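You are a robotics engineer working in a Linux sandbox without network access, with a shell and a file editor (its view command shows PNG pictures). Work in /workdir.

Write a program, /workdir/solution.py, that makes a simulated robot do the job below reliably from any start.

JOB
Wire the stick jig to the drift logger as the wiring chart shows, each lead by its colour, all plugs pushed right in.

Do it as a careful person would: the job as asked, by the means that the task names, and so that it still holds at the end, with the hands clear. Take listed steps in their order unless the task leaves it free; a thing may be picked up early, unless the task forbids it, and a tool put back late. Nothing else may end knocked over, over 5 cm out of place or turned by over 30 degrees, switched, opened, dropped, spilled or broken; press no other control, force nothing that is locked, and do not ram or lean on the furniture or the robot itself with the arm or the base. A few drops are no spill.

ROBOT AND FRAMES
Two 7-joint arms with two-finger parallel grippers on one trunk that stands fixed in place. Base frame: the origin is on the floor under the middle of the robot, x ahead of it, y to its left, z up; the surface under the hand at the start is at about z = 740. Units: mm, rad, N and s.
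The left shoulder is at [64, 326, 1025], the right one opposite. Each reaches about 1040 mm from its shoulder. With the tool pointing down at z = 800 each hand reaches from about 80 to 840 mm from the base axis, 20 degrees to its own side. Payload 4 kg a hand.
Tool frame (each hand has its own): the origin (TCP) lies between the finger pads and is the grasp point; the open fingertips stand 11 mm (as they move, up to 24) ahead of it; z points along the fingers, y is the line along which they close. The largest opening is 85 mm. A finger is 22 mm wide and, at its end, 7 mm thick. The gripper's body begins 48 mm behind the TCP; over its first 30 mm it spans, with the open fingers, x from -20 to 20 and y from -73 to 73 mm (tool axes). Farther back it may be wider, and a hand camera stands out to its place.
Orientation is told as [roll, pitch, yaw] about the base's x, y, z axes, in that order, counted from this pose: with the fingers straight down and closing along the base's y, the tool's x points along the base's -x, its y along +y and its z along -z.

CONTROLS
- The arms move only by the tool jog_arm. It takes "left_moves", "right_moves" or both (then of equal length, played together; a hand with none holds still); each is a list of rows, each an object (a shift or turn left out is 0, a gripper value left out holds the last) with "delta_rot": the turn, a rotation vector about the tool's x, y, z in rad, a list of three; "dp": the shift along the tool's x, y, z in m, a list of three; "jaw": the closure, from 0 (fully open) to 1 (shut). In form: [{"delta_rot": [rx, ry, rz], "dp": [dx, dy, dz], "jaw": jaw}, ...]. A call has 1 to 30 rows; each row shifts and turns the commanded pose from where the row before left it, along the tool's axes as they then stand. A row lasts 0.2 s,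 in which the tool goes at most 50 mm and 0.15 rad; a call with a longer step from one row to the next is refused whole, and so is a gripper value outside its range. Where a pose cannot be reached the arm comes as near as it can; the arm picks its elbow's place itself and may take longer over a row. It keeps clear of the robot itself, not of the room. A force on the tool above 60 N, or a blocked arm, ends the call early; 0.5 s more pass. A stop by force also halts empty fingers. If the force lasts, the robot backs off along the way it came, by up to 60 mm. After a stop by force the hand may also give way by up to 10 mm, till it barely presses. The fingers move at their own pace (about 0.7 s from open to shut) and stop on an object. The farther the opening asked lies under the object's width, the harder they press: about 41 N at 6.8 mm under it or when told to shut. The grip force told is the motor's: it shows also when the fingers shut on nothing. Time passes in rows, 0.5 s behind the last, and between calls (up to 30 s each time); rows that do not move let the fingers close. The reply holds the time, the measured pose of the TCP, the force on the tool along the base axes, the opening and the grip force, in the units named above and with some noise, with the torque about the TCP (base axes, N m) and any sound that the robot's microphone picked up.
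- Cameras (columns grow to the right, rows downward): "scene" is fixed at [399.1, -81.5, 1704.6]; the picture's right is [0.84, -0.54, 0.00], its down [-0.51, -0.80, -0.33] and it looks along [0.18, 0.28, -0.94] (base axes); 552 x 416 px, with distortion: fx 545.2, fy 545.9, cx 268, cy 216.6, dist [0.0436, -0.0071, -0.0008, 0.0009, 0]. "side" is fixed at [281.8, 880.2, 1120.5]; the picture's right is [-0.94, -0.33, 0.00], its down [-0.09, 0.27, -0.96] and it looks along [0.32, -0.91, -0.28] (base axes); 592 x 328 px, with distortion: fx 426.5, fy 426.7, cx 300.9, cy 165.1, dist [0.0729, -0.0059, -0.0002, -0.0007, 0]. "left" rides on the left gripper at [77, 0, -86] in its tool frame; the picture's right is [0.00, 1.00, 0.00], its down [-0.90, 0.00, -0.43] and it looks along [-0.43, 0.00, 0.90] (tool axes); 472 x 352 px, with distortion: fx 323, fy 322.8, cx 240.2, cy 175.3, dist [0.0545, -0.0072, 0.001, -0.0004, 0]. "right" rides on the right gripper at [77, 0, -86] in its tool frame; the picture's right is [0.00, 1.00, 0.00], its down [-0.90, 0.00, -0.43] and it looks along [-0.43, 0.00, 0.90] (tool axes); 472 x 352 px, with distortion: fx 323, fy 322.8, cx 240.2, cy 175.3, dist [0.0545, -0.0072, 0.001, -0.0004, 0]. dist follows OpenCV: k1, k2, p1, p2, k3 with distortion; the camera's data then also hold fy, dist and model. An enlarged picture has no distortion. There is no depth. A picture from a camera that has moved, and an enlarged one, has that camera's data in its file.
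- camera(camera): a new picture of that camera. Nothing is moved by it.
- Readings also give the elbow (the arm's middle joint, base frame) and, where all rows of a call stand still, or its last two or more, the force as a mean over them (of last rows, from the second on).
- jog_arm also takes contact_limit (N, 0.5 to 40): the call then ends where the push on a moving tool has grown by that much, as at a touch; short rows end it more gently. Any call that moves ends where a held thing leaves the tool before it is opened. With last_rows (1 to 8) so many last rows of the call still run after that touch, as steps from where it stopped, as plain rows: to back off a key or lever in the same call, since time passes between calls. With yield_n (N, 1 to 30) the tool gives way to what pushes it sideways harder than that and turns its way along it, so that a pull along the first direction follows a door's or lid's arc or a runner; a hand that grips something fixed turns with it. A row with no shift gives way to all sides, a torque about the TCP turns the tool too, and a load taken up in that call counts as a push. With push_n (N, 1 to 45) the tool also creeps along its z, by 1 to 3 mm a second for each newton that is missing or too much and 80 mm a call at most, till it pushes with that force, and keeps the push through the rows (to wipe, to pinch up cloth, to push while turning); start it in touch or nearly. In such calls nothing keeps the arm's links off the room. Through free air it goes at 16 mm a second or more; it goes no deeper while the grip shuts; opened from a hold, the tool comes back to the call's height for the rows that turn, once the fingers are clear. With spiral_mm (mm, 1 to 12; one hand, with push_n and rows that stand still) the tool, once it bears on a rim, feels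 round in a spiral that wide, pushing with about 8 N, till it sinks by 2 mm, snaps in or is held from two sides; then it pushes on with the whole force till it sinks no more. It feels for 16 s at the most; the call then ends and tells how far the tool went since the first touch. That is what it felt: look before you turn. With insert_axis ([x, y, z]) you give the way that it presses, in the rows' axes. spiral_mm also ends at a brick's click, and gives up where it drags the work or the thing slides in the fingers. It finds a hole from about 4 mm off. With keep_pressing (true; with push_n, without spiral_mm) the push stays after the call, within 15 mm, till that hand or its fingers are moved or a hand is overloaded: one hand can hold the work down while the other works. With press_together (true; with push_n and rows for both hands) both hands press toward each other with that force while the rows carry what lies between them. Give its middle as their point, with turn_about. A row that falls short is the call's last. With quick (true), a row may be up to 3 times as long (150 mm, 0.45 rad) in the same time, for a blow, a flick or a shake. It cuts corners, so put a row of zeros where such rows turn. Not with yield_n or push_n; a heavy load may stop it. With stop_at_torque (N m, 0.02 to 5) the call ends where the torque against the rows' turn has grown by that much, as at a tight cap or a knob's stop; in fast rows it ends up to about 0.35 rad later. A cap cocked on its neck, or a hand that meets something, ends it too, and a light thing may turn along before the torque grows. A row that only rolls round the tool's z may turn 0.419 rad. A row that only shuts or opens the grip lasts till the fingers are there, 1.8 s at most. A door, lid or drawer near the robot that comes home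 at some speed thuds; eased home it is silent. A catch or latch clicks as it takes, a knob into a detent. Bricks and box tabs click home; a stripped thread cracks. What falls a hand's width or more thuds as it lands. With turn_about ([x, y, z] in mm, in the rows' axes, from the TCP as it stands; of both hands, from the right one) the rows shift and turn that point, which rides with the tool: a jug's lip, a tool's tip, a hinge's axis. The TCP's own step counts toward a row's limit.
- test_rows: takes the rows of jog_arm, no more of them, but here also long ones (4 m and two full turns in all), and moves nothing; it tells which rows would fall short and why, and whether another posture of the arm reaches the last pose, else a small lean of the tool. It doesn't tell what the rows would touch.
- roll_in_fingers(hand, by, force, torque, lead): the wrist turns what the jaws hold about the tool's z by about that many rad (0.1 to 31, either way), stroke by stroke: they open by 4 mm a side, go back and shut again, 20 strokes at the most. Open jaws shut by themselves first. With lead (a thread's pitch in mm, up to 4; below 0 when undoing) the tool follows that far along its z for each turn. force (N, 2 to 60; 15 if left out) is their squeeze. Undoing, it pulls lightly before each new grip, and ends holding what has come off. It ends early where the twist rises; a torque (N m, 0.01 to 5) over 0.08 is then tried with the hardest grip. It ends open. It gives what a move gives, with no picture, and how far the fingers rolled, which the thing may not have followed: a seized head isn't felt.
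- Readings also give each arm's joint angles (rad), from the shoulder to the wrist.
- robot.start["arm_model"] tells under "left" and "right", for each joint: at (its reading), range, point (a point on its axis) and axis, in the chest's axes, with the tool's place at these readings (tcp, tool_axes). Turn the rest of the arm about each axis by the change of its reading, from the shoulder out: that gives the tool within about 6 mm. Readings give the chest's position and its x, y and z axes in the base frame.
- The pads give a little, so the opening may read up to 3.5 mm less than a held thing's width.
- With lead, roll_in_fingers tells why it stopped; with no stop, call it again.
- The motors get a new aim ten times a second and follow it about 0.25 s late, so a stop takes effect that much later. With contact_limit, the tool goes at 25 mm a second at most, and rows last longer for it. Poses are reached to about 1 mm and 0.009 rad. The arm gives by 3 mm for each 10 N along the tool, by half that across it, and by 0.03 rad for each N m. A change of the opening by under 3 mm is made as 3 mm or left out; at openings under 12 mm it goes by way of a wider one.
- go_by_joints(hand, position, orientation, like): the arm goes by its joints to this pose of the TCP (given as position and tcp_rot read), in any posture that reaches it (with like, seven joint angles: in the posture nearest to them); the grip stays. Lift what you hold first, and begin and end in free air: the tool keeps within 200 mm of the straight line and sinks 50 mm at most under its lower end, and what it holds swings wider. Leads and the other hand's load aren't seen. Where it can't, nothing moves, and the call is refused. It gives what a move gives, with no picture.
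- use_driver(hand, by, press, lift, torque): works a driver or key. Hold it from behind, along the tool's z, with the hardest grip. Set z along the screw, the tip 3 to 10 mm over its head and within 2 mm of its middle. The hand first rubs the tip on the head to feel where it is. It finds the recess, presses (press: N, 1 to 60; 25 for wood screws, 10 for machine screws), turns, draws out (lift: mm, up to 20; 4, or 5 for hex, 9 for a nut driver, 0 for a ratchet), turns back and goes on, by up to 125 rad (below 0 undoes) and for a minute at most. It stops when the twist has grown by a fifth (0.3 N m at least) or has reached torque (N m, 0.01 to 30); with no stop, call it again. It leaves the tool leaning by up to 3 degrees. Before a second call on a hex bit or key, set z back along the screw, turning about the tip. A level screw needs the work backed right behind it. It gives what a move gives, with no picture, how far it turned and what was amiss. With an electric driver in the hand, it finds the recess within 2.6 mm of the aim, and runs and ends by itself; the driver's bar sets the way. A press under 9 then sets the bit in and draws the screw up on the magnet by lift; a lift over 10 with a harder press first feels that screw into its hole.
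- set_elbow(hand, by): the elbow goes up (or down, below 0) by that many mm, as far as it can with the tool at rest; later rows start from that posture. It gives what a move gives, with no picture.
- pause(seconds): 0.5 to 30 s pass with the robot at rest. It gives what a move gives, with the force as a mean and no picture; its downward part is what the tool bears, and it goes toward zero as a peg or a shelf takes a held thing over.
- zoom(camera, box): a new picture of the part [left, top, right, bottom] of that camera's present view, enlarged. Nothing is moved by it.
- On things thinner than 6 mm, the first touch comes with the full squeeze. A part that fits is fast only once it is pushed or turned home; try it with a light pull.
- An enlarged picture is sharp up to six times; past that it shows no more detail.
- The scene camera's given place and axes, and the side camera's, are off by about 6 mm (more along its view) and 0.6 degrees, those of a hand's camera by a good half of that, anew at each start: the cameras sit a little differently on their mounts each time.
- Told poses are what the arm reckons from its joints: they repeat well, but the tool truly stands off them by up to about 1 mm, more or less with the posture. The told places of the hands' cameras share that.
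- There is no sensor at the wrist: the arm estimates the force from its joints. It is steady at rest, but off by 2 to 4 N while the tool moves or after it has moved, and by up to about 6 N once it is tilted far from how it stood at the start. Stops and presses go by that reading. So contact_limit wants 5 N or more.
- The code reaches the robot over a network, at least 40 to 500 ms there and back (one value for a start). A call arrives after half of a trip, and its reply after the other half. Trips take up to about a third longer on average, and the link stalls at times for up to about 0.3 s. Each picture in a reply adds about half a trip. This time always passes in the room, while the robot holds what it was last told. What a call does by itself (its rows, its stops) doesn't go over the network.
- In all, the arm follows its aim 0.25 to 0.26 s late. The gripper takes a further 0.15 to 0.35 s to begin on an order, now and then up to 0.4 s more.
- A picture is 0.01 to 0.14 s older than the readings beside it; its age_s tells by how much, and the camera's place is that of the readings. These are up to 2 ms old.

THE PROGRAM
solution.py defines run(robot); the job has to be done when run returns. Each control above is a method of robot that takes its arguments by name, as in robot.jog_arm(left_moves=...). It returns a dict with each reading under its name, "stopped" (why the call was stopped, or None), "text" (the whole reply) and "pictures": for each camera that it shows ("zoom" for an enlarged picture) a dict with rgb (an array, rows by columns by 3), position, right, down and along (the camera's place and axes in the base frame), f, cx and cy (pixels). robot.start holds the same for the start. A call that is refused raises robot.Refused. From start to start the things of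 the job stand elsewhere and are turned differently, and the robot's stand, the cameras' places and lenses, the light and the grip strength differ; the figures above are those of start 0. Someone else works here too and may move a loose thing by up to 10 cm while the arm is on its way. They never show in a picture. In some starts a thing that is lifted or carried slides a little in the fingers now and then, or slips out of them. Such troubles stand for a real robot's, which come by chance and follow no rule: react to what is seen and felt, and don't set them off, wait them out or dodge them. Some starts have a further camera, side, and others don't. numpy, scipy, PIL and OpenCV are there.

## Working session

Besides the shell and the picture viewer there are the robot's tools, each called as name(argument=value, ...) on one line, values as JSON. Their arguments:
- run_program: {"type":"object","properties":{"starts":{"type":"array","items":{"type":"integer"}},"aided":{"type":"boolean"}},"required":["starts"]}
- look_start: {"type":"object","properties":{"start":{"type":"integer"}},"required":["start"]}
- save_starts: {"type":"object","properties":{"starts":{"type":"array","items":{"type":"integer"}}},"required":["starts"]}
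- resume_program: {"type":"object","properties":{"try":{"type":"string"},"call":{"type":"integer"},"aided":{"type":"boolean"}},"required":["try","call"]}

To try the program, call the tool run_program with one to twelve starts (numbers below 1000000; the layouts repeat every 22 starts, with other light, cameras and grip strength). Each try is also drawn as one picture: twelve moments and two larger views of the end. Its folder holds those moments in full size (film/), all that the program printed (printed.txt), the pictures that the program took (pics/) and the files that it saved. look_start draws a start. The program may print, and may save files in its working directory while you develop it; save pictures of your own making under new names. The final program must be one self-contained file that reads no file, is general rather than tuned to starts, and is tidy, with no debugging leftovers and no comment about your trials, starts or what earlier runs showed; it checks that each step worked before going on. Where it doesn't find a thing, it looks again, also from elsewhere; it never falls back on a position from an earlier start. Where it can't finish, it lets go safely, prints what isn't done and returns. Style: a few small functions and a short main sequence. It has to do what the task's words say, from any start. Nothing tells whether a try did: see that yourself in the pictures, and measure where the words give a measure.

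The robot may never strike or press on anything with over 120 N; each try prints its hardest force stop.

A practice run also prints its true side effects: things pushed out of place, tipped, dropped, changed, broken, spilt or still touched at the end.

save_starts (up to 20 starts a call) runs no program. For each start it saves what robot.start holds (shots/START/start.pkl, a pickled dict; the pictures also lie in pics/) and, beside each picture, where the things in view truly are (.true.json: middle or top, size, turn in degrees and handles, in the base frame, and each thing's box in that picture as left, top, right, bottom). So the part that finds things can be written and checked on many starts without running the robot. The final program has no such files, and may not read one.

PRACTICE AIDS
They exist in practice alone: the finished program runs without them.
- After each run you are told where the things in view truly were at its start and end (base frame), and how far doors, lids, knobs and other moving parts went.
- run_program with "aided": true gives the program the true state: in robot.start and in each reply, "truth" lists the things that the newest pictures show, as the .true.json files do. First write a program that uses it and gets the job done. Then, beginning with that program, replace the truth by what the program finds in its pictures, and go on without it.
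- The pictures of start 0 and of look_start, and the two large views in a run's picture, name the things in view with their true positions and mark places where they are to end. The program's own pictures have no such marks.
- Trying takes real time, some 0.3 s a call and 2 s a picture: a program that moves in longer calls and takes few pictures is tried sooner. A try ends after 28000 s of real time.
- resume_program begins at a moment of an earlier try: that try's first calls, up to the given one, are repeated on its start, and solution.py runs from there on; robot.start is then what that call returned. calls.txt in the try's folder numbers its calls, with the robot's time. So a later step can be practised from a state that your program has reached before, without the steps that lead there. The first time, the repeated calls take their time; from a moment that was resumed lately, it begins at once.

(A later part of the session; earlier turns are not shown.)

View /tmp/sheet_034_start409.png

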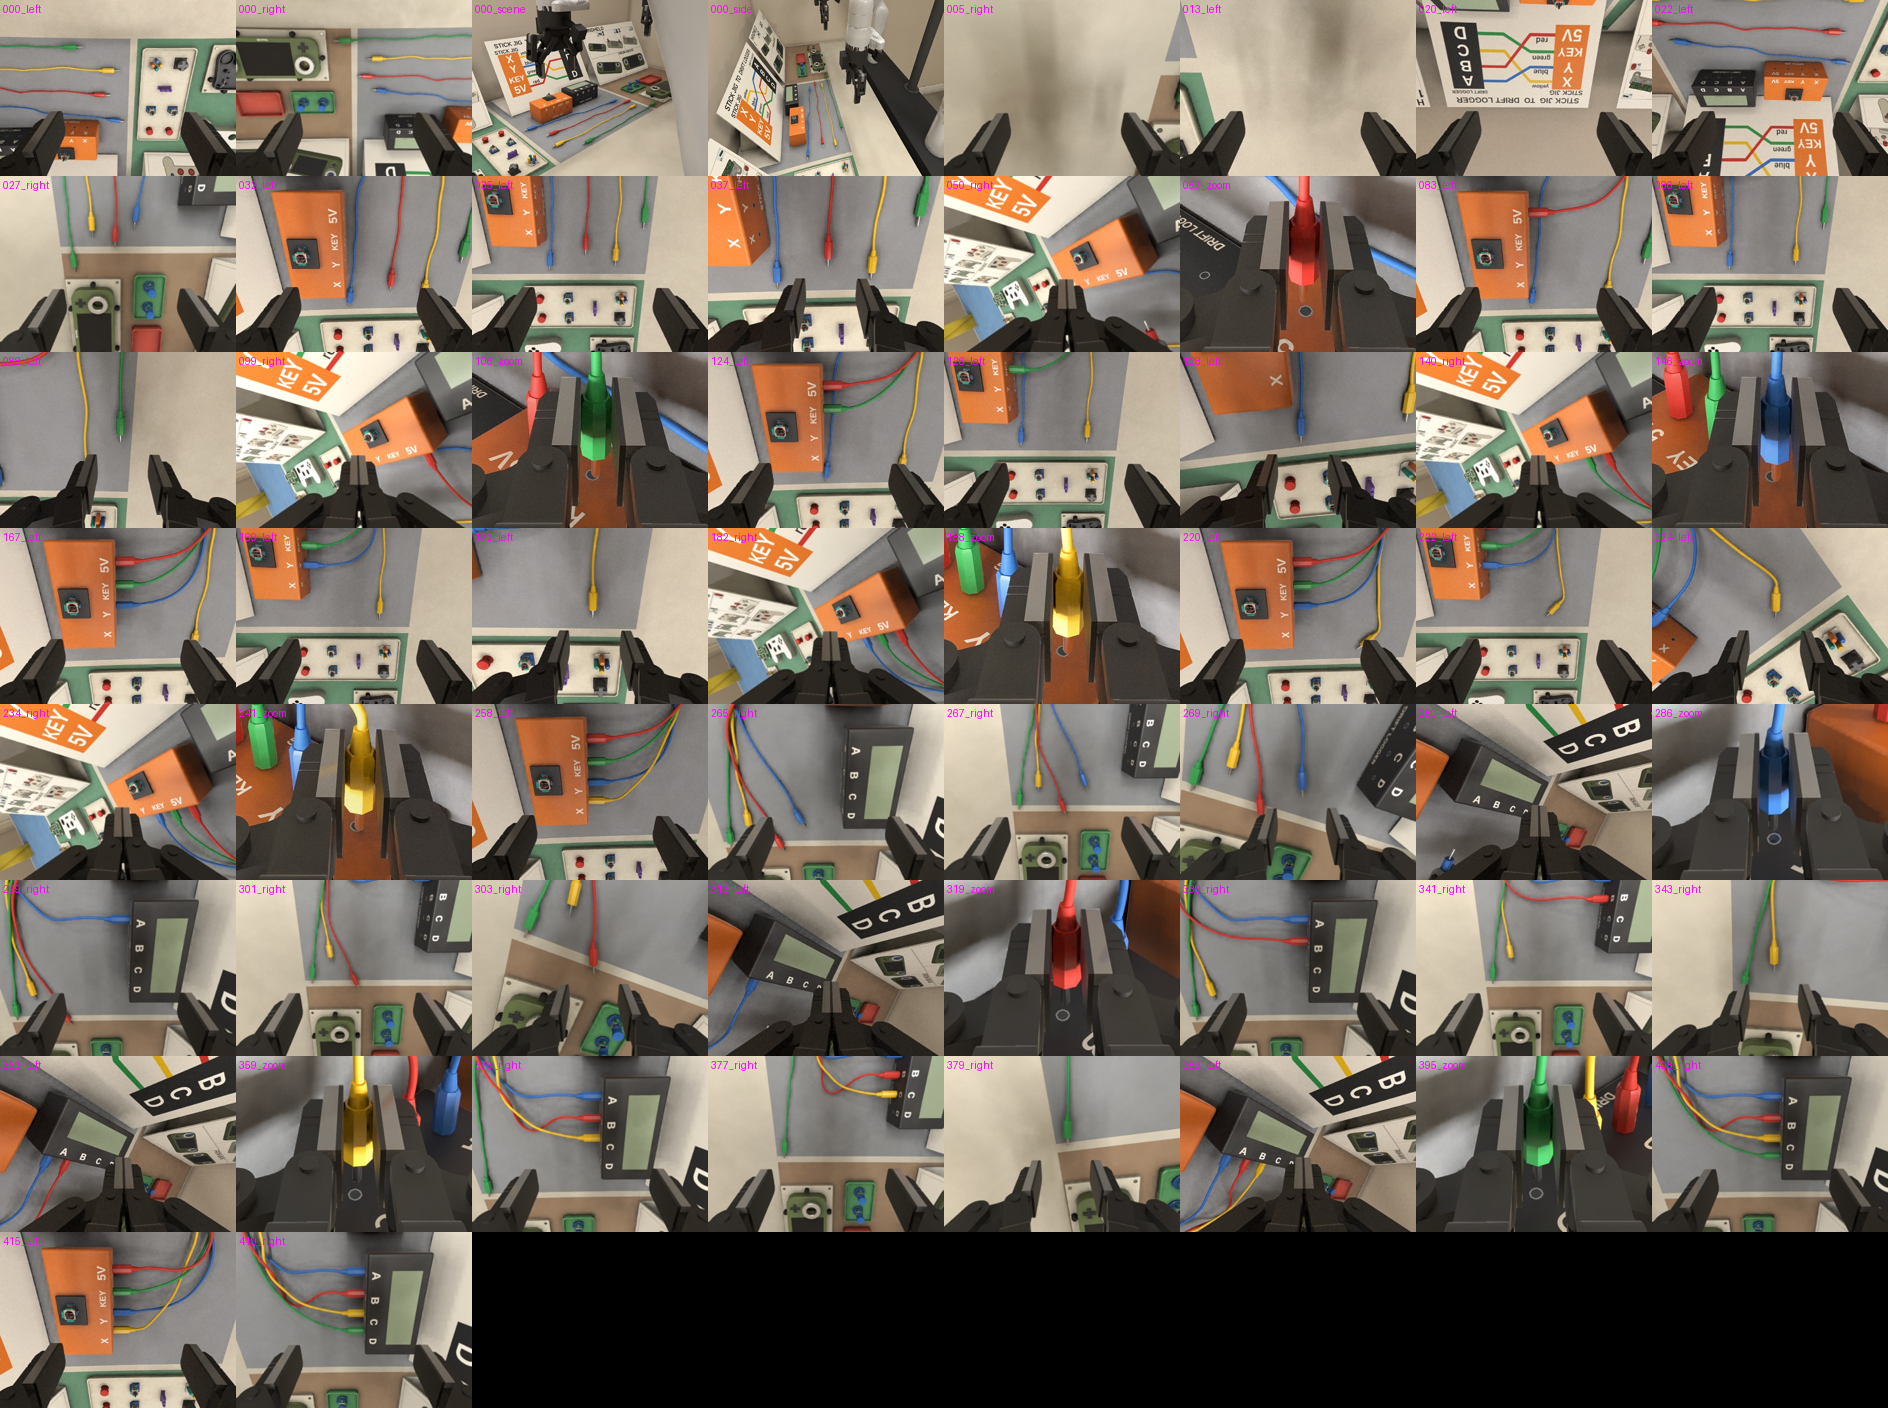

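View /tmp/sheet_034_start408.png

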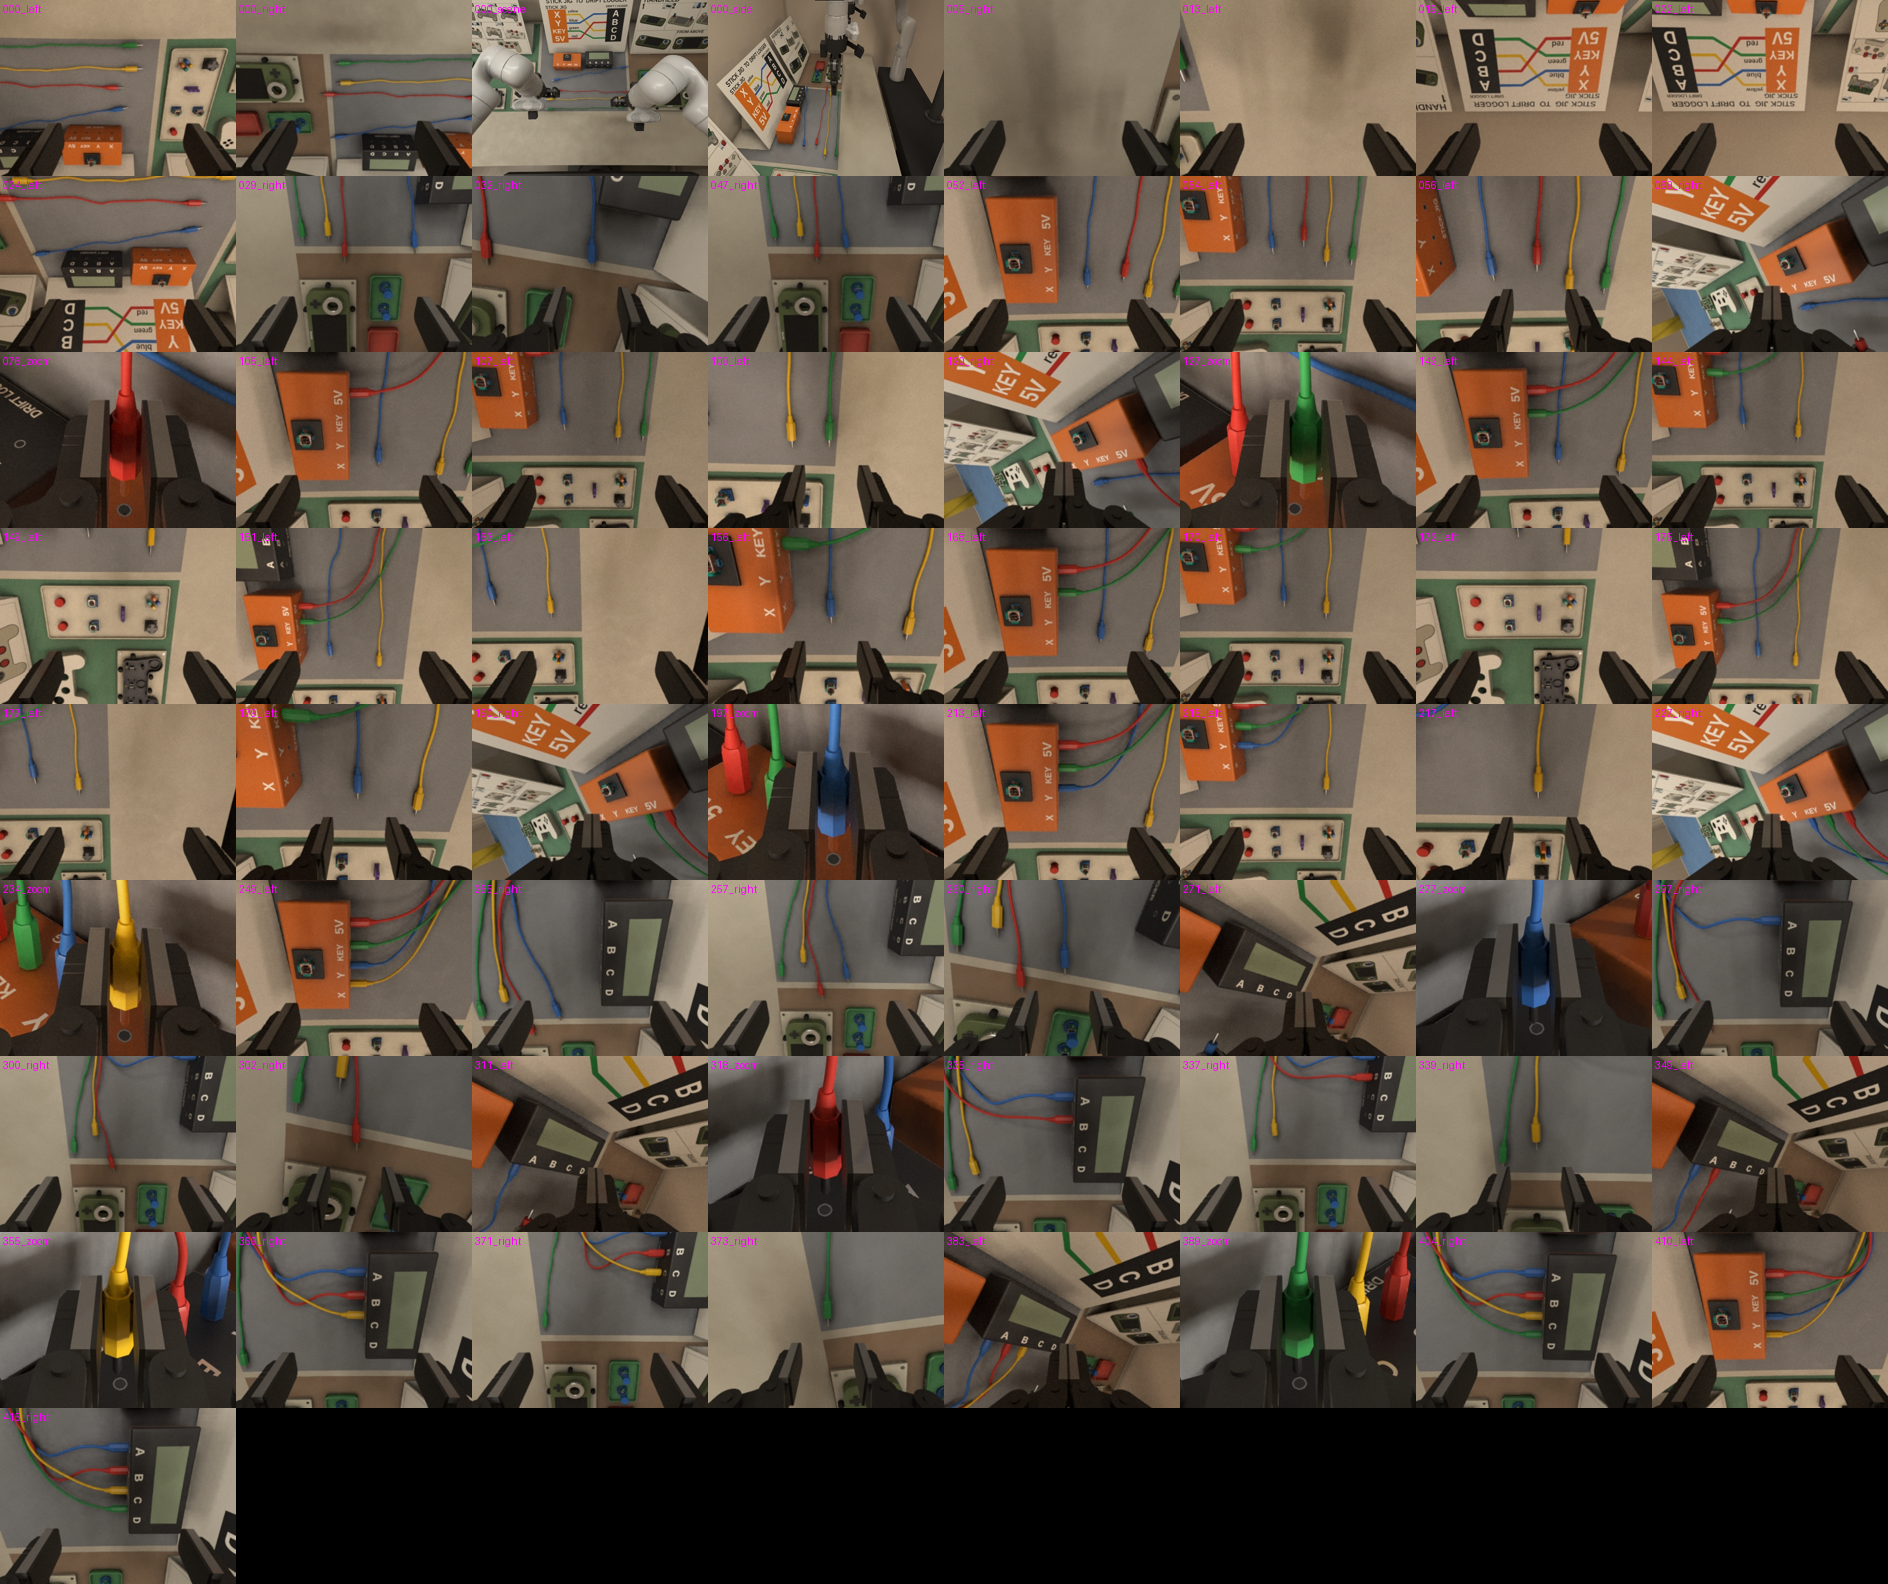

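```bash
cd /workdir && sed -n 155,195p runs/034_start409/calls.txt | tr '\n' ';'; echo; echo; sed -n 112,150p runs/034_start408/calls.txt | tr '\n' ';'
```

```text
155 251.0 s jog_arm;156 252.3 s jog_arm;157 252.5 s zoom;158 253.8 s jog_arm;159 255.6 s jog_arm;160 272.7 s jog_arm;161 285.2 s jog_arm;162 286.5 s jog_arm;163 287.7 s jog_arm;164 288.6 s jog_arm;165 289.5 s jog_arm;166 290.7 s jog_arm;167 291.6 s jog_arm;168 292.5 s jog_arm;169 293.5 s jog_arm;170 296.5 s jog_arm;171 298.9 s jog_arm;172 300.2 s jog_arm;173 303.5 s jog_arm;174 304.6 s jog_arm;175 310.2 s jog_arm;176 314.2 s jog_arm;177 317.3 s jog_arm;178 318.9 s jog_arm;179 319.8 s jog_arm;180 321.1 s jog_arm;181 323.1 s jog_arm;182 324.1 s go_by_joints;183 326.9 s jog_arm;184 327.1 s camera;185 329.1 s jog_arm;186 329.3 s camera;187 331.6 s jog_arm;188 331.8 s camera;189 333.5 s jog_arm;190 335.1 s jog_arm;191 337.4 s jog_arm;192 338.9 s jog_arm;193 340.1 s jog_arm;194 341.4 s jog_arm;195 343.9 s jog_arm;

112 156.4 s jog_arm;113 158.8 s jog_arm;114 161.0 s jog_arm;115 162.2 s jog_arm;116 164.2 s jog_arm;117 168.1 s jog_arm;118 168.2 s camera;119 169.9 s jog_arm;120 170.0 s camera;121 174.4 s jog_arm;122 175.4 s go_by_joints;123 176.8 s jog_arm;124 176.9 s camera;125 179.9 s jog_arm;126 180.0 s camera;127 182.5 s jog_arm;128 182.6 s camera;129 185.3 s jog_arm;130 185.3 s camera;131 187.8 s jog_arm;132 189.7 s jog_arm;133 191.9 s jog_arm;134 193.1 s jog_arm;135 194.2 s jog_arm;136 195.8 s jog_arm;137 197.2 s jog_arm;138 198.4 s jog_arm;139 199.8 s jog_arm;140 201.7 s jog_arm;141 201.8 s camera;142 203.3 s jog_arm;143 203.4 s camera;144 204.9 s jog_arm;145 205.1 s camera;146 207.3 s jog_arm;147 207.3 s camera;148 209.3 s jog_arm;149 209.4 s camera;150 211.3 s jog_arm;
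```

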